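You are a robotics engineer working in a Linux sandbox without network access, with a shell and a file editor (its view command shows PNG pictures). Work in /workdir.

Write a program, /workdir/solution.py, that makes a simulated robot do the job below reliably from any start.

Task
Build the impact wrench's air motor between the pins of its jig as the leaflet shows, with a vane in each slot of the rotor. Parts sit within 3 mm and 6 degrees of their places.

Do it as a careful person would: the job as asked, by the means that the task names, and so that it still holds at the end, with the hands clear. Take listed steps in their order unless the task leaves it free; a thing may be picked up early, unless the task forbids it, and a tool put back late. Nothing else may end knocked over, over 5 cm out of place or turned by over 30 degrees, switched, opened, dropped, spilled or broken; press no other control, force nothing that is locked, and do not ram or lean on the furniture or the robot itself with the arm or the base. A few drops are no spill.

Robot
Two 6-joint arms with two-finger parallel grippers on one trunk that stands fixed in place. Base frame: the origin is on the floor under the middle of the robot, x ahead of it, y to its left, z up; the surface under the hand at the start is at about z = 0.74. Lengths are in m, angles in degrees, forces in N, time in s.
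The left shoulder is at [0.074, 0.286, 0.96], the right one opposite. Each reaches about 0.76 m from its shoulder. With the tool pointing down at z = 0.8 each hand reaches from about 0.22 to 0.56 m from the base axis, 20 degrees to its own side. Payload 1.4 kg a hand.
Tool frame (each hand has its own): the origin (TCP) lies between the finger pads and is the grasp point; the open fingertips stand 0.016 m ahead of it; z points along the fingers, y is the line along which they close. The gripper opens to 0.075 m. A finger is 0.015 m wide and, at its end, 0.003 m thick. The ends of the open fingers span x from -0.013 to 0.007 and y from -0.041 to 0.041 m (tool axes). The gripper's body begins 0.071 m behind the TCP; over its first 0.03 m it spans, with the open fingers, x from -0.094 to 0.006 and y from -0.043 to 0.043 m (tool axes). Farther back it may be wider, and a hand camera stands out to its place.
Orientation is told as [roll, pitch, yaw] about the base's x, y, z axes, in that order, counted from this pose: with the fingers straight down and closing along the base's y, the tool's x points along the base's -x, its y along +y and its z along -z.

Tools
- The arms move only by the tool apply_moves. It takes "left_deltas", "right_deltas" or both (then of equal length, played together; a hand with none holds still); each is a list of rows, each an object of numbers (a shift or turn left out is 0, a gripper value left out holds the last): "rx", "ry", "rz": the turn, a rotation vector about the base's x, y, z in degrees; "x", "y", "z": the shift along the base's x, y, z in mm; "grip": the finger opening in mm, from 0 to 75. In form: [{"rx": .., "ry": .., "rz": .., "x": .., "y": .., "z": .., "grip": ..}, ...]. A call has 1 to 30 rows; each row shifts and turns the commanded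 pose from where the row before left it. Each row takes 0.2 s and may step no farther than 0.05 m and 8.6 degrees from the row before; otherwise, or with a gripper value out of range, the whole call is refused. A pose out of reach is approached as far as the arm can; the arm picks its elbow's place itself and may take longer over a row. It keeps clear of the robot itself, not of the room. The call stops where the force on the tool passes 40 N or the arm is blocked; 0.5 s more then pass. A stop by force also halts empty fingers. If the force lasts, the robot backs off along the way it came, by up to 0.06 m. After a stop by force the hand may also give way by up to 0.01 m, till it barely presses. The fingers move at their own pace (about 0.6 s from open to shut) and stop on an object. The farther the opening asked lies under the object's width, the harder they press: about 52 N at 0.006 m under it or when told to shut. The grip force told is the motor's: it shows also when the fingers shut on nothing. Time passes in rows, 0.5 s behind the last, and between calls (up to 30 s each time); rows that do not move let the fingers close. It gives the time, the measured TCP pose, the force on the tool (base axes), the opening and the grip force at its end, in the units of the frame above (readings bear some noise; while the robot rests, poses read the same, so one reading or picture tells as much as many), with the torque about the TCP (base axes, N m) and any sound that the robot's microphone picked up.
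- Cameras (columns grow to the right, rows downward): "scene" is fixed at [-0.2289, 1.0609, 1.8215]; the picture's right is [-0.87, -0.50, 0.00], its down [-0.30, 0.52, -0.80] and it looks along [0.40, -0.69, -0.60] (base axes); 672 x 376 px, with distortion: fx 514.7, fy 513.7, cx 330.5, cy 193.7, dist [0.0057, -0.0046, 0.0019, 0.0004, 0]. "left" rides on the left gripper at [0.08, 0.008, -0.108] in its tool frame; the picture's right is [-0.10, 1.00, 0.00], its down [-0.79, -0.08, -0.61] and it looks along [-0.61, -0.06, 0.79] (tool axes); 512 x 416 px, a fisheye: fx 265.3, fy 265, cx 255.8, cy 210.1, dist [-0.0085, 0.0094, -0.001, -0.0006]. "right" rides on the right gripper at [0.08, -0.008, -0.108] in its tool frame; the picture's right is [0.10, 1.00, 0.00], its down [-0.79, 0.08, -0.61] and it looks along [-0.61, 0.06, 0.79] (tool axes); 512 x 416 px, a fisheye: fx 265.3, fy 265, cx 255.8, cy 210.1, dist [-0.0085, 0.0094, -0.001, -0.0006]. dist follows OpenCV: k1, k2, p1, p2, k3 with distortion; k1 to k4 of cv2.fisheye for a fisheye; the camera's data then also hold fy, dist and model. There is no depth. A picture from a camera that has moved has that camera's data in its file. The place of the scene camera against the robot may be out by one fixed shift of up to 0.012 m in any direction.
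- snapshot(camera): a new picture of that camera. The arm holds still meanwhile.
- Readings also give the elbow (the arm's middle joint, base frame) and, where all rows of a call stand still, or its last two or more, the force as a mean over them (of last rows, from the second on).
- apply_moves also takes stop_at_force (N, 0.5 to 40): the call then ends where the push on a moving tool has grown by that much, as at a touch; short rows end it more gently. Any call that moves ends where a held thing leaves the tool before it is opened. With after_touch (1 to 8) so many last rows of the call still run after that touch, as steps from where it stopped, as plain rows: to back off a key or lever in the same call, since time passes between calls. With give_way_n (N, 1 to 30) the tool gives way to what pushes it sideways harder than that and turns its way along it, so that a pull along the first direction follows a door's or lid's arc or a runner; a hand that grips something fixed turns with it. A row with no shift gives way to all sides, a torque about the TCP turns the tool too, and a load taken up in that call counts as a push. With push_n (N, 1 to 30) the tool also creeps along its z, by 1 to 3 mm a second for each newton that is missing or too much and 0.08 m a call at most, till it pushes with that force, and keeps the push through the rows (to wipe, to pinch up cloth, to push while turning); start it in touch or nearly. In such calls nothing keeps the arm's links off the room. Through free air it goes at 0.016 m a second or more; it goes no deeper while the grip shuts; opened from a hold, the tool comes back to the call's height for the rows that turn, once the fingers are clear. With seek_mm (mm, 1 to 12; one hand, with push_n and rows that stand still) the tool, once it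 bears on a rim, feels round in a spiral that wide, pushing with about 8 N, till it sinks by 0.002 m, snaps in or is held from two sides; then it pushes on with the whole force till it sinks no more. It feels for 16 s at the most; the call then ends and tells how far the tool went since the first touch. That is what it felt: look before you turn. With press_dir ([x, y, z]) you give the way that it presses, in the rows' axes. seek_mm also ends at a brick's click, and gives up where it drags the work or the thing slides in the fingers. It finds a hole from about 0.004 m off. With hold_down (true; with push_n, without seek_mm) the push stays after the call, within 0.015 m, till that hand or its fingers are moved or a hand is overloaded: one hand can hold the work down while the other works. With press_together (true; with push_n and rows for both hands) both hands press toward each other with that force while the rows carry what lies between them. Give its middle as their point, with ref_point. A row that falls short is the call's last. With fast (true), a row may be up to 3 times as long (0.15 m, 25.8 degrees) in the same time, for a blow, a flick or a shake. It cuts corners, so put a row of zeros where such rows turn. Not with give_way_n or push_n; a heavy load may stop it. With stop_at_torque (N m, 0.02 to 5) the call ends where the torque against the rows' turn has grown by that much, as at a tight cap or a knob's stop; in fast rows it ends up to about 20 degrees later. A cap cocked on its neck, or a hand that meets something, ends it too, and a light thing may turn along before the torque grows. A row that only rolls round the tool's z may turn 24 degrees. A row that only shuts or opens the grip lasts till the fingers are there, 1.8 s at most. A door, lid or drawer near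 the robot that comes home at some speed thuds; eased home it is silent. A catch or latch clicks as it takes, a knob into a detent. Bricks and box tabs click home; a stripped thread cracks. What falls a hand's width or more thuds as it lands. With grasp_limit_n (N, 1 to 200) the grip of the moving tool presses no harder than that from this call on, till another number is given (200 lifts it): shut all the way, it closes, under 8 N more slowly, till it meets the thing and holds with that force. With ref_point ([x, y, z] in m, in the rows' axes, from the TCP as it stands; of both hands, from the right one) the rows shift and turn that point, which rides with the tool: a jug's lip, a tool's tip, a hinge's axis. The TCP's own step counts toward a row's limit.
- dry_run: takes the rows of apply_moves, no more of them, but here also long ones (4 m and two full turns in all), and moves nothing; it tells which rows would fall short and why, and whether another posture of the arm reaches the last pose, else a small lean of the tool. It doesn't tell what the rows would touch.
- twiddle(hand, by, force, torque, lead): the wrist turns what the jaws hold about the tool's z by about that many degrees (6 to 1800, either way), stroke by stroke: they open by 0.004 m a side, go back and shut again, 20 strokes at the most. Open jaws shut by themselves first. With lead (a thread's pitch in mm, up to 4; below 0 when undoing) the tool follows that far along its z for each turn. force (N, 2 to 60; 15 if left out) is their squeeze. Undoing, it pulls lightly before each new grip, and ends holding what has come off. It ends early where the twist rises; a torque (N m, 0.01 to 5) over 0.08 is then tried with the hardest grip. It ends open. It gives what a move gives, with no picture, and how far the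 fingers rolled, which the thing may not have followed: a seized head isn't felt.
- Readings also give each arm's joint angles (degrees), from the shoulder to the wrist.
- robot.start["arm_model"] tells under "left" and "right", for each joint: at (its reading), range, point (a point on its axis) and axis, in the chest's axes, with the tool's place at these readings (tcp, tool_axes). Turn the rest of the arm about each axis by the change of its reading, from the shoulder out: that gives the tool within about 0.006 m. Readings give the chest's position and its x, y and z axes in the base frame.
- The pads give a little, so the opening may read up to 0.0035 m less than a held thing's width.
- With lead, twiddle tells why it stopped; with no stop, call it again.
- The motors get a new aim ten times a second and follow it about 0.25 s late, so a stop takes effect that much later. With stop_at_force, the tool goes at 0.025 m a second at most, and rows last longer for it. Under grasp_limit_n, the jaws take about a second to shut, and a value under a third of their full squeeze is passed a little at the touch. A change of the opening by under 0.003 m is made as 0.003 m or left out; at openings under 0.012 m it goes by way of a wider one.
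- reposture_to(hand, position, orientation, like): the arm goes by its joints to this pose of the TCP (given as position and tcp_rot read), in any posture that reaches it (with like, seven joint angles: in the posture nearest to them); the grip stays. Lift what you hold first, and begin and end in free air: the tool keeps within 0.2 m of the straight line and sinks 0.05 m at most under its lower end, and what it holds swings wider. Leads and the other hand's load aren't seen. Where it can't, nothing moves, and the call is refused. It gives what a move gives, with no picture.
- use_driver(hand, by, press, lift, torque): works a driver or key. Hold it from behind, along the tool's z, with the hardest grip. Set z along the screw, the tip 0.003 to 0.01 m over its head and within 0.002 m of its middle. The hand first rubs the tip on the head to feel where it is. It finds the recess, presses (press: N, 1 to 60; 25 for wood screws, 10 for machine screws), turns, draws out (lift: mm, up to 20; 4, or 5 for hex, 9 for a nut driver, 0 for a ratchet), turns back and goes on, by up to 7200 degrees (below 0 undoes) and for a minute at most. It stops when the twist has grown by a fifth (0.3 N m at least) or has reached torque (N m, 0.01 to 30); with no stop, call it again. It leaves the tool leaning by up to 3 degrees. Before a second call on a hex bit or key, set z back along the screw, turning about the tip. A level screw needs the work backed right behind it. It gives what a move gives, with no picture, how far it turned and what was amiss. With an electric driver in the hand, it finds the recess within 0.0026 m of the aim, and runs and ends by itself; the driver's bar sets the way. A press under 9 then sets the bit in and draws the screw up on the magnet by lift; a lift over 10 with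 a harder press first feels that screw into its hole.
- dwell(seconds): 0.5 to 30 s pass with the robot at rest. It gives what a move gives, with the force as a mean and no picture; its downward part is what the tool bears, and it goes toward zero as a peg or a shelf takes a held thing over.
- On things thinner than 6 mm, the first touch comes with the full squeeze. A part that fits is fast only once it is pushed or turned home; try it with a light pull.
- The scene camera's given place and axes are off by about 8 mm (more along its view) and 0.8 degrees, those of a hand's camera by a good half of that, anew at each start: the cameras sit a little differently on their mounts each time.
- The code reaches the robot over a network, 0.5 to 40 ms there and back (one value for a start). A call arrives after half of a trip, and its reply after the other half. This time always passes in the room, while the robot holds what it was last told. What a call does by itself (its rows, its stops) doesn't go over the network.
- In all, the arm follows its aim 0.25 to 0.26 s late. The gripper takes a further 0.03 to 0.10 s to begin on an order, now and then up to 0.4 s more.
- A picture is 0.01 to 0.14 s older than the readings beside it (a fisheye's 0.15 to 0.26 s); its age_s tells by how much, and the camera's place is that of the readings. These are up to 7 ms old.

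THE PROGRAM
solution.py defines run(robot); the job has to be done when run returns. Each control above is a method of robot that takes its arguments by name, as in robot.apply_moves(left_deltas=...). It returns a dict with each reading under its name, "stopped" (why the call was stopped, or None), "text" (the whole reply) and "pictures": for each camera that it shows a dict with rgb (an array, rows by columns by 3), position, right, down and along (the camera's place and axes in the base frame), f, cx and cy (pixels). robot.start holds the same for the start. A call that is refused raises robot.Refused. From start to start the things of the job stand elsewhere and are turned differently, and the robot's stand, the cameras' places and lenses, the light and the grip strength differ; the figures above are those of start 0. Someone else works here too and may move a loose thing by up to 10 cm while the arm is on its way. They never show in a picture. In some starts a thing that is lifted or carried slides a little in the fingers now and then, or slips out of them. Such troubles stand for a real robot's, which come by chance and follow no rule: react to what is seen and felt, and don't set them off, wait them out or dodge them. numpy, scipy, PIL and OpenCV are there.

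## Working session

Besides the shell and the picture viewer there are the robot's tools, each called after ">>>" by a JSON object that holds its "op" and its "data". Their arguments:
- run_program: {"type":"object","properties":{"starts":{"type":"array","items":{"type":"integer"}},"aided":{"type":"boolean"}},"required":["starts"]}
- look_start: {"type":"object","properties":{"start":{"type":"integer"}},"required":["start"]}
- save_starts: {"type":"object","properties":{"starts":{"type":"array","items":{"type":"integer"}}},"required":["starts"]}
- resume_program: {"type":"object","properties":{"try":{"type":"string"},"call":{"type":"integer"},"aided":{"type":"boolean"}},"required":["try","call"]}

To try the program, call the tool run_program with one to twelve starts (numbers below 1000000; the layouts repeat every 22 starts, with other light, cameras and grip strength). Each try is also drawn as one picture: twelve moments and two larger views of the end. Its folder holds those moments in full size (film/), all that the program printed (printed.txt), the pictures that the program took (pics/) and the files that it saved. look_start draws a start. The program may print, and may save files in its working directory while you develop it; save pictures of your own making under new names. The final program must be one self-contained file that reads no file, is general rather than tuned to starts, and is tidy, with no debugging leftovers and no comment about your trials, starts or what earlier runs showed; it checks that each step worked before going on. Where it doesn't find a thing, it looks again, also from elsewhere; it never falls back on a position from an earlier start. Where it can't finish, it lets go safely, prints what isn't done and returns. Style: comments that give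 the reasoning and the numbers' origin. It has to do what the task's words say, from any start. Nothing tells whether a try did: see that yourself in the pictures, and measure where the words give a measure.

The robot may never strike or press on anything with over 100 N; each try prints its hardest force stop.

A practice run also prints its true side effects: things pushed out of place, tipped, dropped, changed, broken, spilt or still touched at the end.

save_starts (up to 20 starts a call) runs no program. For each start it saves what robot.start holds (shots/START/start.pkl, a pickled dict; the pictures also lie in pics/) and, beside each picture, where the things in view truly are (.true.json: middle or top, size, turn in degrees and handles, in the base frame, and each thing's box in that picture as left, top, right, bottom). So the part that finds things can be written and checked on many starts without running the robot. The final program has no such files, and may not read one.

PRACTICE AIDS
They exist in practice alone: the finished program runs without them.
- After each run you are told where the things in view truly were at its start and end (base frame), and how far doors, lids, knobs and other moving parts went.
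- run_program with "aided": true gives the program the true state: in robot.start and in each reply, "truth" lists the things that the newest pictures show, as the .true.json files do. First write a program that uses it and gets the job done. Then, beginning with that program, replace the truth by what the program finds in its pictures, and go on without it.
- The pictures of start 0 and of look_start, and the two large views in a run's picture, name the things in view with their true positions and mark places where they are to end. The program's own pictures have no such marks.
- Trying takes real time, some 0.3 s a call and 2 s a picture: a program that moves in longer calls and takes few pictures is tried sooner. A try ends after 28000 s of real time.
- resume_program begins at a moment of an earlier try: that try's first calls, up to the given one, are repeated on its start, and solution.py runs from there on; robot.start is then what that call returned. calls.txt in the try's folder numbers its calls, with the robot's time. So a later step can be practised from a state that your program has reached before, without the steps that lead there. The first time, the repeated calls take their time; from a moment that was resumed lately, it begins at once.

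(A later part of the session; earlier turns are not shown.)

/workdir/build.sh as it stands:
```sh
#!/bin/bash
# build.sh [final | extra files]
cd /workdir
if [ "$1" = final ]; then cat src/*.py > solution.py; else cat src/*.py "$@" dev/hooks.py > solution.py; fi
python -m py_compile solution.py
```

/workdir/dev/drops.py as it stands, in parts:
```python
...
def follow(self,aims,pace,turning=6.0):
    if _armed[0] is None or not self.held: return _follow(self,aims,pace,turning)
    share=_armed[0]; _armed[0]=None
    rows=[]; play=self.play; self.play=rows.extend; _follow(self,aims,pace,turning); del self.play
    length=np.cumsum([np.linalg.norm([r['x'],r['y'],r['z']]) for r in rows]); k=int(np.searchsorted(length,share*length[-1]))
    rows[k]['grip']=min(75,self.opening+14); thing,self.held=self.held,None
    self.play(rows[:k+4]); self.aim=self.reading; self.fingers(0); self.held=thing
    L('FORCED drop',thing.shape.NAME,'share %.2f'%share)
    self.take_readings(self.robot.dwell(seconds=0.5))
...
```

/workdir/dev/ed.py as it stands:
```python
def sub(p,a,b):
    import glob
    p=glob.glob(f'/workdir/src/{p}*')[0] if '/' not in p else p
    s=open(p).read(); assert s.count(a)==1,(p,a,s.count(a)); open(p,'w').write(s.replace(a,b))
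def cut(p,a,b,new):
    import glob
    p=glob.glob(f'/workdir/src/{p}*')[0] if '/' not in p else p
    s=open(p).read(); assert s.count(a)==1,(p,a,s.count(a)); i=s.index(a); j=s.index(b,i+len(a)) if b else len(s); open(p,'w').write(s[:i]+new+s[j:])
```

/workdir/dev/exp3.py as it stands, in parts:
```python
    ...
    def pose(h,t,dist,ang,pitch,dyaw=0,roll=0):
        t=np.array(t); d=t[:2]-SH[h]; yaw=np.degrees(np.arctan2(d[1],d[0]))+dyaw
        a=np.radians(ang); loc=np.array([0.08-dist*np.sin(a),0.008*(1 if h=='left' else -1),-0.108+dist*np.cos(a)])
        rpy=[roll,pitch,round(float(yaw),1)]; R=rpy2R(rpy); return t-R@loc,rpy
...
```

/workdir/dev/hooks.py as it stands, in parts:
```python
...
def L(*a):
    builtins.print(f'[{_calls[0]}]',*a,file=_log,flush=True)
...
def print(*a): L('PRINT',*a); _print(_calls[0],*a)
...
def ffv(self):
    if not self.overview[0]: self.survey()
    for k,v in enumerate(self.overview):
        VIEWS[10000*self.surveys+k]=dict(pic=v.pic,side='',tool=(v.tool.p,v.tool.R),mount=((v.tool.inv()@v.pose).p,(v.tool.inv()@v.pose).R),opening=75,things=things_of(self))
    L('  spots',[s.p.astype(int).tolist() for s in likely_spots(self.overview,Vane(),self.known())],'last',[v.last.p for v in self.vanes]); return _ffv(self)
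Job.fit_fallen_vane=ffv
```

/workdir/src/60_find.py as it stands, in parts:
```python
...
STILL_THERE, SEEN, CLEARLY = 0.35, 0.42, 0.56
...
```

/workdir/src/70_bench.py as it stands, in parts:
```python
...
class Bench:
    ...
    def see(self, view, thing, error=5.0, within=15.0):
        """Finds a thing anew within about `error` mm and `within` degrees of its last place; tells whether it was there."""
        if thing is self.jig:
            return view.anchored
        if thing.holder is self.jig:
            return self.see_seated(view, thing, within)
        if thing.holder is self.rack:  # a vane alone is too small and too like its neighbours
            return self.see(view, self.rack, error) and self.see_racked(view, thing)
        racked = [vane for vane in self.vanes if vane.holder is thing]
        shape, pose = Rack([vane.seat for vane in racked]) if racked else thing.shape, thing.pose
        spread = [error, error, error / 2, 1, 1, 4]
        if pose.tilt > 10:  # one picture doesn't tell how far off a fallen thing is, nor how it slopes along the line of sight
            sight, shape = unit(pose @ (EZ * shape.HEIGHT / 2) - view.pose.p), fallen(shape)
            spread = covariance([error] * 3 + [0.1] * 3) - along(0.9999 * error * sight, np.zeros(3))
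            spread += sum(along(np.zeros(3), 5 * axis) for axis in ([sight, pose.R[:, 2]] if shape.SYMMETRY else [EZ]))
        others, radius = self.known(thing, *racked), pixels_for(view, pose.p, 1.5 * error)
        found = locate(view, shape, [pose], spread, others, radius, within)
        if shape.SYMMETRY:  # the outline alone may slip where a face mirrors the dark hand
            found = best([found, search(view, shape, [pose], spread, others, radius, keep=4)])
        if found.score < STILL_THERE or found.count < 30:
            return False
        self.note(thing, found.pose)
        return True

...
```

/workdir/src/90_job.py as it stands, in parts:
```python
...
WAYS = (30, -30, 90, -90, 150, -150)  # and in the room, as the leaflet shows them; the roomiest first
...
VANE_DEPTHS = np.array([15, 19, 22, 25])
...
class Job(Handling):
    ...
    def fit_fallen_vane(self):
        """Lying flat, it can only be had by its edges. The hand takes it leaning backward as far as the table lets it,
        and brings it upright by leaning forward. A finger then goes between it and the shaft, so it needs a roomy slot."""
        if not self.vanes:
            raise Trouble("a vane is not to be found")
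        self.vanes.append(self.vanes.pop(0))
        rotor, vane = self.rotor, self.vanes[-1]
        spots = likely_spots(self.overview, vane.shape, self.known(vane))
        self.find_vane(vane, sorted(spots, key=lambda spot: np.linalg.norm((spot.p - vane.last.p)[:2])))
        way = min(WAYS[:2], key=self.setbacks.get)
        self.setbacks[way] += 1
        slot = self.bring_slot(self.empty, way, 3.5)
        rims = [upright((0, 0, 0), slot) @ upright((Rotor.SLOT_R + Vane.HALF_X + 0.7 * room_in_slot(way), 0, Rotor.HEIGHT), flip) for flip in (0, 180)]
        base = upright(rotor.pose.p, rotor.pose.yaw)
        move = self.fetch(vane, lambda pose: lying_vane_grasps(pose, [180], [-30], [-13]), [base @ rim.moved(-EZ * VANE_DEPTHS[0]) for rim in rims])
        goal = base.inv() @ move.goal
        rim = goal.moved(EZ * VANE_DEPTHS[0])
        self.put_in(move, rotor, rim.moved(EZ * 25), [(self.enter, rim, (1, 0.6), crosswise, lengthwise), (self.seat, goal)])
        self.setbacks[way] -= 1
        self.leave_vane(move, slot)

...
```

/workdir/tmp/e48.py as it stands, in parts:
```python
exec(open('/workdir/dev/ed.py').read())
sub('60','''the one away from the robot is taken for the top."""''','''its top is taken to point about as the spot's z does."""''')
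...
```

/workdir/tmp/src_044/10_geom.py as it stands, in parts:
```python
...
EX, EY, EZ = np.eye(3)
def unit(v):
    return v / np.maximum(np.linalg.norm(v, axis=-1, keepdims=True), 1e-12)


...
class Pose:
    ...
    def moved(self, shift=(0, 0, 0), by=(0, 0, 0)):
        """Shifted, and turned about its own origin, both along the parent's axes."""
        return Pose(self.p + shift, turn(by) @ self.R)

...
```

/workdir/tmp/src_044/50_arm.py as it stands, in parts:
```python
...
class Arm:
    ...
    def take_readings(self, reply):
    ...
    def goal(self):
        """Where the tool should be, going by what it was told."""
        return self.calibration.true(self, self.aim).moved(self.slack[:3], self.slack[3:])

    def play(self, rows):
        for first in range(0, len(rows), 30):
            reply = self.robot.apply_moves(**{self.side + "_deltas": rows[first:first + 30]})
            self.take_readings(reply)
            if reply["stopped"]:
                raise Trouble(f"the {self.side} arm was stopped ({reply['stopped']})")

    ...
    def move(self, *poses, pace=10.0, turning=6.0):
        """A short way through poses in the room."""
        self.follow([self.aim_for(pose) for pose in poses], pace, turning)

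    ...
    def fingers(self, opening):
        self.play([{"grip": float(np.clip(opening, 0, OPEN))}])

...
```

View /workdir/tmp/a.png

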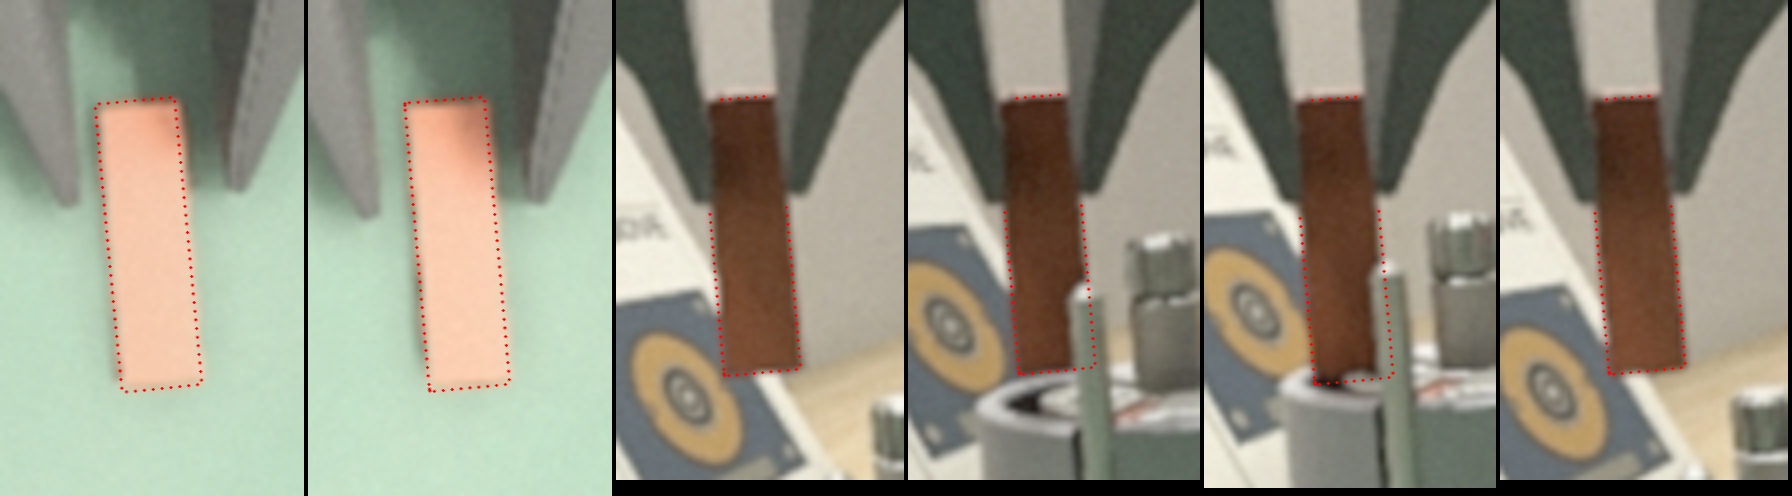

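```bash
cd /workdir && cat > tmp/e49.py <<'E'
exec(open('/workdir/dev/ed.py').read())
sub('70','''        if found.score < STILL_THERE or found.count < 30:
            return False
        self.note''','''        if found.score < STILL_THERE or found.count < 30:
            return found.count < 30 and thing in self.vanes  # the rack's edge is enough to hide one that lies
        self.note''')
sub('90','''        rim = goal.moved(EZ * VANE_DEPTHS[0])
''','''        # The low camera tells its place across the slot poorly; set on short of that, it slides in as the arm gives.
        rim = goal.moved(EZ * VANE_DEPTHS[0] + 3 * unit((goal @ move.grasp.p - goal.p) * [1, 1, 0]))
''')
E
python tmp/e49.py; cat > dev/vdrop.py <<'E'
# forced drops of vanes: the fingers open at a random point of a carry to the jig; each is recovered at once
import random
_left=[6]
_follow=Arm.follow
_armed=[None]
def follow(self,aims,pace,turning=6.0):
    if _armed[0] is None or not self.held: return _follow(self,aims,pace,turning)
    share=_armed[0]; _armed[0]=None
    rows=[]; play=self.play; self.play=rows.extend; _follow(self,aims,pace,turning); del self.play
    length=np.cumsum([np.linalg.norm([r['x'],r['y'],r['z']]) for r in rows]); k=int(np.searchsorted(length,share*length[-1]))
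    rows[k]['grip']=min(75,self.opening+14); thing,self.held=self.held,None
    self.play(rows[:k+4]); self.aim=self.reading; self.fingers(0); self.held=thing
    L('FORCED drop',thing.shape.NAME,'share %.2f'%share)
    self.take_readings(self.robot.dwell(seconds=0.5))
Arm.follow=follow
_put=Job.put_in
def put_in(self,move,*a):
    if move.thing in self.vanes and move.thing.pose.tilt<10 and _left[0] and a[0] is self.rotor:
        _left[0]-=1; _armed[0]=_rng.uniform(0.05,0.95)
    return _put(self,move,*a)
Job.put_in=put_in
_fv=Job.fit_vane
_tries={}
def fit_vane(self,vane):
    self.setbacks=dict.fromkeys(WAYS,0)
    lost=[v for v in self.vanes if not v.holder and _tries.get(id(v),0)<3]
    if not lost: return _fv(self,vane)
    _tries[id(lost[0])]=_tries.get(id(lost[0]),0)+1
    self.vanes.sort(key=lambda v: v is not lost[0]); self.fit_fallen_vane()
Job.fit_vane=fit_vane
_ffv0=Job.fit_fallen_vane
def ffv0(self):
    if not any(v.holder for v in self.vanes):
        _tries['end']=_tries.get('end',0)+1
        if _tries['end']>3: raise KeyboardInterrupt
    _ffv0(self)
Job.fit_fallen_vane=ffv0
_init=Job.__init__
def init(self,robot):
    global _rng
    _rng=random.Random(int(os.getcwd().split('start')[-1])); _init(self,robot)
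Job.__init__=init
E
sed -i "s/'last',\[v.last.p for v in self.vanes\]/'last',self.vanes[0].last.p/" dev/hooks.py; ./build.sh dev/vdrop.py
```

```text
(no output)
```

>>> {"op": "run_program", "data": {"starts": [352,355], "aided": true}}

```text
start 352: the program ran to its end; ended at 1277 s after 688 calls; force stops 0; side effects: none; picture: runs/051_start352/film.png
truly, at the start (base frame, m): black end plate middle [0.399, 0.132, 0.746], turned -38.0 degrees; motor cylinder middle [0.384, -0.029, 0.76], turned -17.0 degrees; slotted rotor middle [0.511, -0.147, 0.783], turned -91.0 degrees; bronze end plate middle [0.528, 0.141, 0.746], turned -145.0 degrees; fibre vane middle [0.401, -0.111, 0.764], turned -91.0 degrees; fibre vane middle [0.446, -0.111, 0.764], turned -91.0 degrees; fibre vane middle [0.4, -0.146, 0.764], turned -91.0 degrees; fibre vane middle [0.445, -0.146, 0.764], turned -91.0 degrees; fibre vane middle [0.4, -0.181, 0.764], turned -91.0 degrees; fibre vane middle [0.445, -0.181, 0.764], turned -91.0 degrees; chisel grease pot middle [0.346, -0.337, 0.76], turned -90.0 degrees; vane rack middle [0.463, -0.147, 0.749], turned -91.0 degrees; spare motor brush middle [0.421, -0.377, 0.754], turned -90.0 degrees; red pot lid middle [0.348, -0.428, 0.745], turned 90.0 degrees; care kit tray middle [0.181, -0.432, 0.752], turned -90.0 degrees; spare motor brush middle [0.421, -0.437, 0.754], turned -90.0 degrees
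truly, at the end (base frame, m): black end plate middle [0.501, 0.005, 0.762], turned -90.0 degrees; motor cylinder middle [0.501, 0.005, 0.788], turned -90.0 degrees; slotted rotor middle [0.501, 0.005, 0.793], turned -150.0 degrees; bronze end plate middle [0.528, 0.141, 0.746], turned -145.0 degrees; fibre vane middle [0.401, -0.111, 0.764], turned -91.0 degrees; fibre vane middle [0.446, -0.112, 0.764], turned -91.0 degrees; fibre vane middle [0.4, -0.146, 0.764], turned -91.0 degrees; fibre vane middle [0.445, -0.147, 0.764], turned -91.0 degrees; fibre vane middle [0.445, -0.182, 0.764], turned -90.0 degrees; chisel grease pot middle [0.346, -0.337, 0.76], turned -90.0 degrees; care kit tray middle [0.181, -0.432, 0.752], turned -90.0 degrees; red pot lid middle [0.348, -0.428, 0.745], turned 90.0 degrees; small oil bottle middle [0.346, -0.507, 0.783], turned -90.0 degrees; steel planet gear middle [0.366, 0.406, 0.746], turned -90.0 degrees; steel planet gear middle [0.366, 0.354, 0.746], turned -90.0 degrees; steel planet gear middle [0.366, 0.458, 0.746], turned -90.0 degrees
169 the vane has slipped from the fingers; looking again
317 the vane has slipped from the fingers; looking again
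373 a vane is not to be found; looking again
429 no hand can bring the vane to its place; looking again
486 a vane is not to be found; looking again
530 the vane has slipped from the fingers; looking again
578 no hand can bring the vane to its place; looking again
632 a vane is not to be found; looking again
687 a vane is not to be found; looking again
688 not done: vane, vane, vane, vane, vane, bronze end plate

start 355: the program ran to its end; ended at 2335 s after 1280 calls; force stops 0; side effects: none; picture: runs/051_start355/film.png
truly, at the start (base frame, m): black end plate middle [0.362, 0.206, 0.746], turned 124.0 degrees; motor cylinder middle [0.395, 0.04, 0.76], turned -20.0 degrees; slotted rotor middle [0.467, -0.163, 0.783], turned -101.0 degrees; bronze end plate middle [0.488, 0.123, 0.746], turned 51.0 degrees; fibre vane middle [0.364, -0.108, 0.764], turned -101.0 degrees; fibre vane middle [0.408, -0.116, 0.764], turned -101.0 degrees; fibre vane middle [0.358, -0.142, 0.764], turned -101.0 degrees; fibre vane middle [0.402, -0.151, 0.764], turned -101.0 degrees; fibre vane middle [0.351, -0.176, 0.764], turned -101.0 degrees; fibre vane middle [0.395, -0.185, 0.764], turned -101.0 degrees; vane rack middle [0.42, -0.154, 0.749], turned -101.0 degrees; chisel grease pot middle [0.346, -0.337, 0.76], turned -90.0 degrees; spare motor brush middle [0.421, -0.377, 0.754], turned -90.0 degrees; care kit tray middle [0.181, -0.432, 0.752], turned -90.0 degrees; red pot lid middle [0.348, -0.427, 0.745], turned 90.0 degrees; spare motor brush middle [0.421, -0.437, 0.754], turned -90.0 degrees
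truly, at the end (base frame, m): black end plate middle [0.501, 0.005, 0.762], turned 90.0 degrees; motor cylinder middle [0.501, 0.005, 0.788], turned -91.0 degrees; slotted rotor middle [0.501, 0.005, 0.793], turned 150.0 degrees; bronze end plate middle [0.488, 0.123, 0.746], turned 51.0 degrees; fibre vane middle [0.41, 0.028, 0.741], turned 42.0 degrees; fibre vane middle [0.384, -0.16, 0.759], turned -30.0 degrees; fibre vane middle [0.345, -0.18, 0.778], turned -102.0 degrees; vane rack middle [0.418, -0.155, 0.749], turned -101.0 degrees; steel planet gear middle [0.366, 0.406, 0.746], turned -90.0 degrees; steel planet gear middle [0.366, 0.354, 0.746], turned -90.0 degrees; steel planet gear middle [0.366, 0.458, 0.746], turned -90.0 degrees; steel planet gear middle [0.366, 0.51, 0.746], turned -90.0 degrees; small ball bearing middle [0.421, 0.405, 0.744], turned -90.0 degrees; bronze planet gear middle [0.421, 0.453, 0.745], turned -90.0 degrees; bronze planet gear middle [0.421, 0.505, 0.745], turned -90.0 degrees; knurled nut middle [0.476, 0.44, 0.749], turned 90.0 degrees
148 the vane has slipped from the fingers; looking again
203 a vane is not to be found; looking again
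247 a vane is not to be found; looking again
291 a vane is not to be found; looking again
334 the vane has slipped from the fingers; looking again
389 the hand doesn't get to the vane; looking again
553 the vane has slipped from the fingers; looking again
598 no hand can bring the vane to its place; looking again
633 no hand can bring the vane to its place; looking again
668 no hand can bring the vane to its place; looking again
712 the vane has slipped from the fingers; looking again
937 the vane has slipped from the fingers; looking again
1071 the vane has slipped from the fingers; looking again
1135 the vane is not where it was; looking again
1188 no hand can bring the vane to its place; looking again
1243 no hand can bring the vane to its place; looking again
  ~~~~~^^^^^^
  File "solution.py", line 1890, in step
    self.fit_fallen_vane()
    ~~~~~~~~~~~~~~~~~~~~^^
  File "solution.py", line 2326, in ffv
    L('  spots',[s.p.astype(int).tolist() for s in likely_spots(self.overview,Vane(),self.known())],'last',self.vanes[0].last.p); return _ffv(self)
                                                                                                                                         ~~~~^^^^^^
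  File "solution.py", line 2183, in ffv0
    if _tries['end']>3: raise KeyboardInterrupt
                        ^^^^^^^^^^^^^^^^^^^^^^^
KeyboardInterrupt
```

```bash
cd /workdir; cat > dev/vl.sh <<'E'
#!/bin/bash
grep "STEP\|FORCED\|lying vane\|spots\|TROUBLE\|plan vane\|see vane\|shut at\|>> enter\|<< lower\|>> seat" runs/$1/log.txt | awk -F'[][]' -v a=$2 -v b=$3 '$2>=a && $2<=b' | cut -c1-${4:-150}
E
chmod +x dev/vl.sh; dev/vl.sh 051_start352 165 690 | grep -v "see vane True"; python - <<'E'
import pickle
for r in ('051_start352','051_start355'):
    T=pickle.load(open(f'/workdir/runs/{r}/truth.pkl','rb')); seen={}
    for k in sorted(T):
        for t in T[k]:
            if t[0]=='vane' and t[5]>15 and t[3]<790:
                key=(t[1]//6,t[2]//6,t[3]//4)
                if key not in seen: seen[key]=1; print(r,k,t[1]-501,t[2]-5,t[3]-740,t[4:])
E
```

```text
[165]   shut at 1.9
[168]   shut at 0.0
[168] FORCED drop vane share 0.85
[169] STEP ['vane'] 7 doubt
[209] STEP ['vane'] 7 
[209]   spots [[-34, -38, 0], [-80, 408, 0]] last [  9.5   9.5 100.4]
[218]   lying vane [212, 215, 218] spot [-34. -38.   0.] 0.62 [-44.6 -37.8   2.9] head 12 flat
[218] plan vane none 0.0s
[218] plan vane left merit 40 pick yaw 12 lean 25 set yaw 57 lean 25 goal [-140.9   71.2    1.5] y147.0 t90.0 2.9s
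[231]   shut at 9.9
[247]   lying vane [241, 244, 247] spot [-130.    88.     1.5] 0.78 [-130.3   89.1    1.5] head 60 flat
[247] plan vane left merit 33 pick yaw 60 lean -30 set yaw -59 lean 60 goal [14.   7.8 52.9] y30.5 t0.0 0.0s
[259]   shut at 9.9
[264] >> enter [16.3  3.  40. ] y-0.0 t0.0
[270] << lower 8.3
[274] << lower 8.2
[278] << lower 8.2
[287] << lower 0.8
[287] >> seat [16.3  0.  25. ] y-0.0 t0.0
[290] << lower -0.2
[297] STEP ['vane'] 6 
[297] plan vane right merit 116 pick yaw 89 lean 35 set yaw -30 lean 30 goal [ 9.5 -6.2 45.5] y150.0 t5.0 0.4s
[297] plan vane right merit 116 pick yaw 89 lean 35 set yaw -30 lean 30 goal [ 9.5 -6.3 45.5] y149.8 t5.0 0.4s
[313]   shut at 1.9
[316]   shut at 0.0
[316] FORCED drop vane share 0.18
[317] STEP ['vane'] 6 doubt
[353] STEP ['vane'] 6 
[353]   spots [[-80, 398, 0], [-54, -186, 0]] last [ -50.3 -178.   101.3]
[363]   lying vane [357, 360, 363] spot [ -54. -186.    0.] 0.30 [ -25.9 -200.9   22.1] head -1 flat
[373]   lying vane [367, 370, 373] spot [-80. 398.   0.] 0.14 [-73.1 418.7   5.1] head 91 edge
[373] STEP ['vane'] 6 doubt
[400] STEP ['vane'] 6 
[400]   spots [[-84, 406, 0], [-54, -188, 0]] last [ -50.3 -178.   101.3]
[409]   lying vane [403, 406, 409] spot [ -54. -188.    0.] 0.63 [ -30.9 -204.7    7.2] head 0 edge
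[424]   shut at 9.1
[429] plan vane none 0.0s
[429] plan vane none 0.1s
[429] plan vane none 0.1s
[429] STEP ['vane'] 6 doubt
[467] STEP ['vane'] 6 
[467]   spots [[-76, 406, 0], [-54, -188, 0]] last [ -50.9 -204.7    7.2]
[476]   lying vane [470, 473, 476] spot [ -54. -188.    0.] 0.31 [ -56.8 -173.5   25.7] head -90 edge
[486]   lying vane [480, 483, 486] spot [-76. 406.   0.] 0.15 [-87.1 396.2   1.6] head 39 flat
[486] STEP ['vane'] 6 doubt
[512] STEP ['vane'] 6 
[512] plan vane right merit 133 pick yaw 89 lean 30 set yaw 30 lean 25 goal [10.4  6.  42.6] y-150.0 t5.0 0.5s
[512] plan vane right merit 133 pick yaw 89 lean 30 set yaw 30 lean 25 goal [10.4  5.9 42.6] y-150.3 t5.0 0.5s
[526]   shut at 1.9
[529]   shut at 0.0
[529] FORCED drop vane share 0.11
[530] STEP ['vane'] 6 doubt
[568] STEP ['vane'] 6 
[568]   spots [[-84, 406, 0], [-54, -188, 0], [-100, -152, 0]] last [ -93.5 -142.8  101.4]
[578]   lying vane [571, 575, 578] spot [-100. -152.    0.] 0.57 [-120.8 -164.3    7.7] head -92 edge
[578] plan vane none 0.0s
[578] plan vane none 0.1s
[578] plan vane none 0.1s
[578] STEP ['vane'] 6 doubt
[604] STEP ['vane'] 6 
[604]   spots [[-80, 408, 0], [-54, -188, 0], [-100, -152, 0]] last [-120.2 -144.3    7.7]
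[613]   lying vane [607, 610, 613] spot [-100. -152.    0.] 0.28 [-118.  -138.7   21.6] head 87 flat
[622]   lying vane [616, 619, 622] spot [ -54. -188.    0.] 0.33 [ -57.  -173.6   25.2] head -91 edge
[632]   lying vane [626, 629, 632] spot [-80. 408.   0.] 0.15 [-67.1 400.    5.6] head -42 edge
[632] STEP ['vane'] 6 doubt
[659] STEP ['vane'] 6 
[659]   spots [[-80, 408, 0], [-54, -186, 0], [-100, -152, 0]] last [-120.2 -144.3    7.7]
[668]   lying vane [662, 665, 668] spot [-100. -152.    0.] 0.22 [-118.9 -154.2   22.9] head -91 flat
[677]   lying vane [671, 674, 677] spot [ -54. -186.    0.] 0.35 [ -68.9 -200.    22. ] head -1 flat
[687]   lying vane [681, 684, 687] spot [-80. 408.   0.] 0.14 [-74.6 419.    4.9] head 98 edge
051_start352 171 -45 -38 7 (-81, 105)
051_start352 235 -131 88 22 (-29, 108)
051_start352 241 -129 88 1 (-30, 90)
051_start352 294 11 6 48 (-154, 180)
051_start352 429 12 -7 48 (151, 180)
051_start355 336 -73 -101 1 (83, 90)
051_start355 449 -139 45 15 (175, 92)
051_start355 455 -126 42 1 (175, 90)
051_start355 555 -135 -151 19 (-11, 90)
051_start355 714 -136 -151 19 (-11, 90)
051_start355 714 -118 -165 19 (-30, 90)
051_start355 772 -139 44 16 (-11, 90)
051_start355 772 -117 -165 19 (-30, 90)
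051_start355 779 -138 46 1 (-12, 90)
051_start355 869 18 3 48 (-167, 180)
051_start355 902 3 16 48 (-101, 180)
051_start355 921 -11 6 48 (-30, 180)
051_start355 939 -81 -43 1 (13, 90)
051_start355 999 -159 76 17 (148, 90)
051_start355 1005 -160 78 1 (149, 90)
051_start355 1053 12 6 48 (27, 180)
051_start355 1073 -59 -56 1 (42, 90)
051_start355 1130 12 -7 48 (-28, 180)
051_start355 1130 0 14 48 (-88, 180)
051_start355 1135 -91 23 1 (42, 90)
051_start355 1243 12 7 48 (28, 180)
```

```bash
cd /workdir && for f in $(grep -l "has slipped" runs/0*/log.txt); do if ! grep -q FORCED $f; then echo "== $f"; grep -B4 -m2 "TROUBLE.*has slipped" $f | cut -c1-150 | grep -v "see_\|grip" | tail -4; fi; done 2>/dev/null | tail -70; dev/vl.sh 051_start355 140 1290 | grep -v "see vane True\|shut at\|plan vane none" | cut -c1-125
```

```text
== runs/023_start141/log.txt
== runs/023_start146/log.txt
== runs/026_start198/log.txt
== runs/028_start227/log.txt
== runs/028_start230/log.txt
== runs/028_start238/log.txt
== runs/036_start269/log.txt
== runs/041_start291/log.txt
== runs/041_start293/log.txt
== runs/043_start287/log.txt
== runs/044_start333/log.txt
== runs/044_start338/log.txt
[147] FORCED drop vane share 0.19
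[148] STEP ['vane'] 7 doubt
[184] STEP ['vane'] 7 
[184]   spots [[-80, 398, 0], [-154, -184, 0]] last [-108.9 -129.4  102.4]
[193]   lying vane [187, 190, 193] spot [-154. -184.    0.] 0.25 [-168.9 -175.7   21.3] head 79 flat
[203]   lying vane [197, 200, 203] spot [-80. 398.   0.] 0.15 [-87.7 396.4   1.7] head 49 flat
[203] STEP ['vane'] 7 doubt
[228] STEP ['vane'] 7 
[228]   spots [[-80, 398, 0], [-154, -184, 0]] last [-108.9 -129.4  102.4]
[237]   lying vane [231, 234, 237] spot [-154. -184.    0.] 0.26 [-167.6 -176.7   25.9] head 79 edge
[247]   lying vane [241, 244, 247] spot [-80. 398.   0.] 0.13 [-68.9 405.5   1.9] head 8 flat
[247] STEP ['vane'] 7 doubt
[272] STEP ['vane'] 7 
[272]   spots [[-82, 410, 0], [-154, -184, 0]] last [-108.9 -129.4  102.4]
[281]   lying vane [275, 278, 281] spot [-154. -184.    0.] 0.26 [-168.5 -176.8   20.3] head 78 flat
[291]   lying vane [285, 288, 291] spot [-82. 410.   0.] 0.13 [-88.4 417.2   5.4] head -85 edge
[291] STEP ['vane'] 7 doubt
[316] STEP ['vane'] 7 
[316] plan vane right merit 132 pick yaw 79 lean 30 set yaw 30 lean 25 goal [10.1  6.2 42.5] y-150.0 t5.0 0.5s
[316] plan vane right merit 132 pick yaw 79 lean 30 set yaw 32 lean 25 goal [ 9.9  6.5 42.5] y-148.4 t5.0 0.6s
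[333] FORCED drop vane share 0.60
[334] STEP ['vane'] 7 doubt
[369] STEP ['vane'] 7 
[369]   spots [[-84, -100, 0], [-80, 398, 0], [-154, -184, 0]] last [ -7.9 -27.7 100.4]
[378]   lying vane [372, 375, 378] spot [ -84. -100.    0.] 0.75 [ -72.7 -101.7    0.3] head -7 flat
[378] plan vane left merit 72 pick yaw -97 lean 30 set yaw -7 lean 30 goal [-142.5   24.2    1.5] y172.8 t90.0 1.7s
[389] << TROUBLE close_on the hand doesn't get to the vane
[389] STEP ['vane'] 7 doubt
[423] STEP ['vane'] 7 
[423]   spots [[-84, -100, 0], [-80, 408, 0], [-154, -186, 0]] last [-95.8 -98.9   0.3]
[432]   lying vane [426, 429, 432] spot [ -84. -100.    0.] 0.73 [ -72.9 -101.7    0.8] head -7 flat
[432] plan vane left merit 55 pick yaw -97 lean 40 set yaw -7 lean 40 goal [-142.6   24.2    1.5] y172.6 t90.0 2.7s
[461]   lying vane [455, 458, 461] spot [-140.    44.     1.5] 0.76 [-127.8   41.8    1.6] head 86 flat
[461] plan vane left merit 31 pick yaw 86 lean -30 set yaw -58 lean 60 goal [13.7  8.9 53. ] y31.6 t0.0 0.0s
[477] >> enter [16.3  3.  40. ] y-0.0 t0.0
[486] << lower -0.3
[486] >> seat [16.3 -0.  25. ] y-0.0 t0.0
[489] << lower -3.3
[496] STEP ['vane'] 6 
[534] STEP ['vane'] 6 
[534] plan vane right merit 133 pick yaw 79 lean 31 set yaw 30 lean 25 goal [10.5  5.8 42.7] y-150.0 t5.0 0.5s
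[534] plan vane right merit 133 pick yaw 79 lean 31 set yaw 28 lean 25 goal [10.6  5.5 42.7] y-151.7 t5.0 0.5s
[552] FORCED drop vane share 0.35
[553] STEP ['vane'] 6 doubt
[589] STEP ['vane'] 6 
[589]   spots [[-80, 408, 0], [-138, -158, 0], [-152, -186, 0]] last [-80.4 -87.5  99.5]
[598]   lying vane [592, 595, 598] spot [-138. -158.    0.] 0.64 [-136.1 -151.6   20.6] head 79 flat
[598] STEP ['vane'] 6 doubt
[624] STEP ['vane'] 6 
[624]   spots [[-82, 398, 0], [-138, -158, 0], [-154, -186, 0]] last [-139.8 -171.2   20.6]
[633]   lying vane [627, 630, 633] spot [-138. -158.    0.] 0.63 [-136.1 -151.5   21.3] head -101 flat
[633] STEP ['vane'] 6 doubt
[659] STEP ['vane'] 6 
[659]   spots [[-84, 408, 0], [-134, -140, 0], [-154, -186, 0], [-100, -158, 0]] last [-132.1 -131.9   21.3]
[668]   lying vane [662, 665, 668] spot [-134. -140.    0.] 0.64 [-136.4 -153.6   19.6] head 79 flat
[668] STEP ['vane'] 6 doubt
[694] STEP ['vane'] 6 
[694] plan vane right merit 133 pick yaw 79 lean 30 set yaw 30 lean 25 goal [10.1  6.2 42.5] y-150.0 t5.0 0.8s
[694] plan vane right merit 133 pick yaw 79 lean 30 set yaw 29 lean 25 goal [10.2  6.  42.5] y-151.2 t5.0 0.7s
[711] FORCED drop vane share 0.10
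[712] STEP ['vane'] 6 doubt
[747] STEP ['vane'] 6 
[747]   spots [[-80, 408, 0], [-114, -156, 0], [-138, -156, 0], [-154, -186, 0]] last [ -95.9 -150.5  100.2]
[756]   lying vane [750, 753, 756] spot [-114. -156.    0.] 0.63 [-138.3 -152.6   25. ] head 78 flat
[756] plan vane right merit 82 pick yaw 78 lean 15 set yaw 78 lean 15 goal [-144.    24.4    1.5] y168.5 t90.0 17.6s
[785]   lying vane [779, 782, 785] spot [-140.    44.     1.5] 0.77 [-139.1   45.9    2.6] head 78 flat
[785] plan vane left merit 36 pick yaw 78 lean -30 set yaw -61 lean 60 goal [14.2  8.1 53. ] y28.7 t0.0 0.1s
[804] >> enter [ -5.6 -15.7  40. ] y-120.0 t0.0
[816] << lower 7.5
[820] << lower 7.2
[824] << lower 7.2
[830] << lower 0.1
[830] >> seat [ -8.2 -14.2  25. ] y-120.0 t0.0
[833] << TROUBLE lower the vane has gone down beside its place
[833] << TROUBLE seat the vane has gone down beside its place
[836] >> enter [ -5.6 -15.7  40. ] y-120.0 t0.0
[848] << lower 8.4
[852] << lower 8.5
[856] << lower 8.6
[862] << lower -0.9
[862] >> seat [ -8.2 -14.2  25. ] y-120.0 t0.0
[865] << lower -3.1
[876] STEP ['vane'] 5 
[921] STEP ['vane'] 5 
[921] plan vane right merit 133 pick yaw 79 lean 31 set yaw 30 lean 25 goal [10.3  5.7 42.5] y-150.0 t5.0 0.8s
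[921] plan vane right merit 133 pick yaw 79 lean 31 set yaw 31 lean 25 goal [10.2  5.9 42.5] y-148.9 t5.0 0.8s
[936] FORCED drop vane share 0.55
[937] STEP ['vane'] 5 doubt
[973] STEP ['vane'] 5 
[973]   spots [[-84, -34, 0], [-82, 408, 0], [-116, -160, 0], [-154, -186, 0]] last [-34.7 -34.5 101.3]
[983]   lying vane [976, 979, 983] spot [-84. -34.   0.] 0.80 [-81.2 -43.9   1.5] head -77 flat
[983] plan vane left merit 82 pick yaw -77 lean 5 set yaw 58 lean 5 goal [-170.5   61.     1.5] y148.2 t90.0 16.4s
[1011]   lying vane [1005, 1008, 1011] spot [-160.    78.     1.5] 0.73 [-161.1   77.7    2.3] head 58 flat
[1011] plan vane left merit 37 pick yaw 58 lean -30 set yaw -59 lean 60 goal [14.1  8.3 53. ] y30.7 t0.0 0.0s
[1031] >> enter [-10.8  12.7  40. ] y120.0 t0.0
[1046] << lower 0.2
[1046] >> seat [-8.2 14.2 25. ] y120.0 t0.0
[1049] << lower -2.4
[1056] STEP ['vane'] 4 
[1056] plan vane left merit 112 pick yaw -101 lean 39 set yaw -30 lean 35 goal [ 9.9 -6.2 48.5] y-30.0 t5.0 0.6s
[1056] plan vane left merit 112 pick yaw -101 lean 39 set yaw -30 lean 35 goal [ 9.9 -6.3 48.5] y-30.1 t5.0 0.7s
[1070] FORCED drop vane share 0.53
[1071] STEP ['vane'] 4 doubt
[1105] STEP ['vane'] 4 
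[1105]   spots [[-66, -50, 0], [-82, 398, 0], [-120, -168, 0], [-154, -186, 0]] last [-26.3 -44.6 100.9]
[1114]   lying vane [1108, 1111, 1114] spot [-66. -50.   0.] 0.78 [-59.6 -56.5   1.4] head -48 flat
[1130] plan vane left merit 81 pick yaw -48 lean 30 set yaw 57 lean 30 goal [-129.   115.3    1.5] y146.6 t90.0 15.3s
[1135]   see vane False 0.01/88 [-73.7 -48.1   7.5] y41.3 t90.0 moved 
[1135] << TROUBLE close_on the vane is not where it was
[1135] STEP ['vane'] 4 doubt
[1170] STEP ['vane'] 4 
[1170]   spots [[-98, 30, 0], [-80, 398, 0], [-122, -172, 0], [-154, -186, 0]] last [-108.9 -129.4  102.4]
[1179]   lying vane [1173, 1176, 1179] spot [-122. -172.    0.] 0.29 [-120.6 -165.5   29.7] head 58 edge
[1188]   lying vane [1182, 1185, 1188] spot [-154. -186.    0.] 0.64 [-148.7 -202.1    5.6] head -10 edge
[1188] STEP ['vane'] 4 doubt
[1214] STEP ['vane'] 4 
[1214]   spots [[-98, 30, 0], [-80, 410, 0], [-124, -172, 0], [-154, -186, 0]] last [-140.2 -173.2   19.6]
[1223]   lying vane [1217, 1220, 1223] spot [-124. -172.    0.] 0.63 [-118.8 -166.3   20.8] head 61 flat
[1243] STEP ['vane'] 4 doubt
[1280] STEP ['vane'] 4 
[1280]   spots [[-98, 30, 0], [-84, 408, 0], [-116, -160, 0], [-154, -186, 0]] last [-72.9 -41.6   1.4]
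```

```bash
cd /workdir && for r in 023_start141 023_start146 026_start198 028_start227 028_start230 028_start238 036_start269 041_start291 041_start293 043_start287 044_start333 044_start338; do echo "== $r"; grep -B7 -m1 "has slipped" runs/$r/log.txt | grep -v "see_\|see \|grip\|miss" | cut -c1-140 | tail -4; done
```

```text
== 023_start141
[37] look left - tool [-115.4  234.2   18.7] corr [ 0.  0. -0.  0.  0. -0.] lag [ 0.2 -0.6  1.3] open 75.0 F [0.2 0.2 1.2] 
[40] look left - tool [-115.8  236.    18. ] corr [ 0.  0. -0.  0.  0. -0.] lag [-0.  -0.5  1. ] open 75.0 F [ 0.1 -0.1  3.1] 
[42] STOP/SOUND apply_moves stopped in row 8 (left hand): the held thing left the tool; the commanded pose is now the measured one []
[42] PRINT the black end plate has slipped from the fingers; looking again
== 023_start146
[196] look left A tool [-49.6 131.5  23. ] corr [ 1.6  0.8 -1.5 -0.3 -0.5  0. ] lag [ 1.3 -2.5  2.9] open 33.5 F [-1.2  0.2  1.6] 
[199] look left A tool [-50.8 131.2  24.1] corr [ 1.6  0.9 -1.2 -0.1 -0.2  0. ] lag [ 1.9 -3.1  3.2] open 33.5 F [-3.3 -0.3  0.1] 
[202] STOP/SOUND apply_moves stopped in row 9 (left hand): the held thing left the tool; the commanded pose is now the measured one ['heard:
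[202] PRINT the rotor has slipped from the fingers; looking again
== 026_start198
[543] look left A tool [ 26.4 141.5  32. ] corr [-1.2  1.7  0.6  0.3 -0.4  1. ] lag [-0.3 -0.8  1.7] open 74.6 F [-1.1  1.1  1.1] 
[546] look left A tool [ 26.4 143.3  20.7] corr [-0.9  2.3  1.2  0.5 -0.2  1. ] lag [-0.7  0.   1.4] open 74.6 F [ 5.1 -0.5  2.3] 
[549] STOP/SOUND apply_moves stopped in row 10 (left hand): the held thing left the tool; the commanded pose is now the measured one ['heard
[549] PRINT the bronze end plate has slipped from the fingers; looking again
== 028_start227
[153] look left A tool [-119.8   29.5   26.5] corr [ 1.2  2.2 -0.5  0.1  0.1 -0.2] lag [-0.4 -0.1  1.6] open 34.2 F [-0.8  0.1  1.5] 
[156] look left A tool [-119.4   29.1   25.3] corr [ 1.1  2.4 -0.8  0.3  0.2 -0.2] lag [ 0.4 -0.2  1.4] open 34.2 F [0.2 0.1 1. ] 
[159] STOP/SOUND apply_moves stopped in row 16 (left hand): the held thing left the tool; the commanded pose is now the measured one ['heard
[159] PRINT the rotor has slipped from the fingers; looking again
== 028_start230
[91] look left A tool [-79.4 266.   37.7] corr [-1.9  3.6  2.   0.1  0.4  0.3] lag [-0.2 -0.3  1. ] open 74.5 F [0.  0.2 0.9] 
[94] look left A tool [-80.7 265.5  38.4] corr [-2.9  4.7  3.3  0.4  0.1  0.4] lag [0.  0.2 0.1] open 74.5 F [ 0.1 -0.4  0.7] 
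[96] STOP/SOUND apply_moves stopped in row 8 (left hand): the held thing left the tool; the commanded pose is now the measured one []
[96] PRINT the cylinder has slipped from the fingers; looking again
== 028_start238
[46] look left A tool [-122.8  108.7   21.1] corr [ 0.6 -0.2  0.6  0.7 -0.2  0.4] lag [-0.4 -0.3  0.8] open 74.9 F [-0.6  0.6  1.5] 
[49] look left A tool [-121.2  110.    20.3] corr [ 0.5  0.1  0.7  0.7 -0.2  0.4] lag [-0.1 -0.2  0.8] open 74.9 F [0.4 1.  0.4] 
[52] STOP/SOUND apply_moves stopped in row 3 (left hand): the held thing left the tool; the commanded pose is now the measured one []
[52] PRINT the black end plate has slipped from the fingers; looking again
== 036_start269
[128] look right A tool [ -12.9 -142.4   78.7] corr [-0.7 -0.1  0.9 -0.1 -0.1 -0.1] lag [ 0.5 -0.7  1. ] open 34.3 F [-1.8 -1.4  0.7] 
[129]   shut at 9.5
[131] STOP/SOUND apply_moves stopped in row 4 (right hand): the held thing left the tool; the commanded pose is now the measured one []
[131] PRINT the rotor has slipped from the fingers; looking again
== 041_start291
[36] look right A tool [-57.8  72.1  18.4] corr [-0.9  0.  -1.1 -0.1 -0.1  0.2] lag [-0.8  0.   0.2] open 74.9 F [-0.6 -0.7 -0.7] 
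[37]   shut at 53.4
[38] STOP/SOUND apply_moves stopped in row 8 (right hand): the held thing left the tool; the commanded pose is now the measured one []
[38] PRINT the black end plate has slipped from the fingers; looking again
== 041_start293
[83] look right A tool [-167.9 -108.1   33.7] corr [ 0.2  1.  -0.9 -0.4  0.  -0.1] lag [ 0.1 -0.4 -0.7] open 75.0 F [1.4 0.9 0. ] 
[84]   shut at 53.6
[85] STOP/SOUND apply_moves stopped in row 7 (right hand): the held thing left the tool; the commanded pose is now the measured one []
[85] PRINT the cylinder has slipped from the fingers; looking again
== 043_start287
[74] look left - tool [-25.6 149.6  33.6] corr [ 1.   1.4 -0.8 -0.7 -0.   0.3] lag [0.1 0.  0.4] open 75.0 F [0.4 0.7 0.3] 
[75]   shut at 53.6
[77] STOP/SOUND apply_moves stopped in row 5 (left hand): the held thing left the tool; the commanded pose is now the measured one []
[77] PRINT the cylinder has slipped from the fingers; looking again
== 044_start333
[205] look right - tool [-155.7 -187.5   50.9] corr [-3.9 -7.3  4.6 -0.6  0.4 -0.1] lag [-0.4  0.2  0.9] open 24.2 F [-1.3  0.4  1.1] 
[206]   shut at 2.0
[208] STOP/SOUND apply_moves stopped in row 6 (right hand): the held thing left the tool; the commanded pose is now the measured one []
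[208] PRINT the vane has slipped from the fingers; looking again
== 044_start338
[68] look left - tool [-140.7   13.5   37.8] corr [-1.4  1.   0.8  0.4  0.   0.1] lag [-0.5 -0.5  0.2] open 75.0 F [0.6 0.  1.1] 
[69]   shut at 53.3
[70] STOP/SOUND apply_moves stopped in row 8 (left hand): the held thing left the tool; the commanded pose is now the measured one []
[70] PRINT the cylinder has slipped from the fingers; looking again
```

```bash
cd /workdir && python - <<'E'
import pickle
for r,a in (('044_start333',200),('051_start352',310),('051_start352',525),('051_start355',145)):
    T=pickle.load(open(f'/workdir/runs/{r}/truth.pkl','rb'))
    for k in [k for k in sorted(T) if k>=a][:7:2]: print(r,k,[t[1:] for t in T[k] if t[0]=='vane'])
E
grep -l "vane" runs/0*/printed.txt | xargs grep -c "vane has slipped\|vane is not to be seen\|missed the vane" | grep -v ":0"; python dev/show.py 051_start355 3 500 187,190,193 - nomarks
```

```text
044_start333 202 [(363, -108, 764, -101, 0), (407, -116, 764, -101, 0), (357, -142, 764, -101, 0), (401, -151, 764, -101, 0), (350, -176, 764, -101, 0), (394, -185, 764, -101, 0)]
044_start333 210 [(363, -108, 764, -101, 0), (407, -116, 764, -101, 0), (357, -142, 764, -101, 0), (401, -151, 764, -101, 0), (330, -289, 741, -12, 90), (394, -185, 764, -101, 0)]
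044_start333 217 [(363, -108, 764, -101, 0), (407, -116, 764, -101, 0), (357, -142, 764, -101, 0), (401, -151, 764, -101, 0), (330, -289, 741, -12, 90), (394, -185, 764, -101, 0)]
044_start333 224 [(363, -108, 764, -101, 0), (407, -116, 764, -101, 0), (357, -142, 764, -101, 0), (401, -151, 764, -101, 0), (330, -289, 741, -12, 90), (394, -185, 764, -101, 0)]
051_start352 312 [(400, -111, 764, -91, 0), (445, -112, 764, -91, 0), (399, -146, 764, -91, 0), (444, -147, 764, -91, 0), (512, 11, 788, -154, 180), (444, -182, 764, -91, 0)]
051_start352 323 [(401, -111, 764, -91, 0), (446, -112, 764, -91, 0), (400, -146, 764, -91, 0), (445, -147, 764, -91, 0), (512, 11, 788, -154, 180), (444, -182, 764, -90, 0)]
051_start352 330 [(401, -111, 764, -91, 0), (446, -112, 764, -91, 0), (400, -146, 764, -91, 0), (445, -147, 764, -91, 0), (512, 11, 788, -154, 180), (444, -182, 764, -90, 0)]
051_start352 336 [(401, -111, 764, -91, 0), (446, -112, 764, -91, 0), (400, -146, 764, -91, 0), (445, -147, 764, -91, 0), (512, 11, 788, -154, 180), (444, -182, 764, -90, 0)]
051_start352 525 [(401, -111, 764, -91, 0), (446, -112, 764, -91, 0), (400, -146, 764, -91, 0), (445, -147, 764, -91, 0), (513, -2, 788, 151, 180), (444, -182, 764, -90, 0)]
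051_start352 536 [(401, -111, 764, -91, 0), (446, -112, 764, -91, 0), (400, -146, 764, -91, 0), (445, -147, 764, -91, 0), (513, -2, 788, 151, 180), (445, -182, 764, -90, 0)]
051_start352 544 [(401, -111, 764, -91, 0), (446, -112, 764, -91, 0), (400, -146, 764, -91, 0), (445, -147, 764, -91, 0), (513, -2, 788, 151, 180), (445, -182, 764, -90, 0)]
051_start352 550 [(401, -111, 764, -91, 0), (446, -112, 764, -91, 0), (400, -146, 764, -91, 0), (445, -147, 764, -91, 0), (513, -2, 788, 151, 180), (445, -182, 764, -90, 0)]
051_start355 150 [(363, -108, 764, -101, 0), (407, -116, 764, -101, 0), (356, -142, 764, -101, 0), (401, -151, 764, -101, 0), (346, -179, 778, -102, 0), (394, -185, 764, -101, 0)]
051_start355 157 [(363, -108, 764, -101, 0), (407, -116, 764, -101, 0), (356, -142, 764, -101, 0), (401, -151, 764, -101, 0), (346, -179, 778, -102, 0), (394, -185, 764, -101, 0)]
051_start355 164 [(363, -108, 764, -101, 0), (407, -116, 764, -101, 0), (356, -142, 764, -101, 0), (401, -151, 764, -101, 0), (346, -179, 778, -102, 0), (394, -185, 764, -101, 0)]
051_start355 170 [(363, -108, 764, -101, 0), (407, -116, 764, -101, 0), (356, -142, 764, -101, 0), (401, -151, 764, -101, 0), (346, -179, 778, -102, 0), (394, -185, 764, -101, 0)]
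runs/020_start0/printed.txt:1
runs/020_start13/printed.txt:1
runs/044_start333/printed.txt:1
runs/049_start350/printed.txt:4
runs/049_start351/printed.txt:3
runs/051_start352/printed.txt:3
runs/051_start355/printed.txt:6
```

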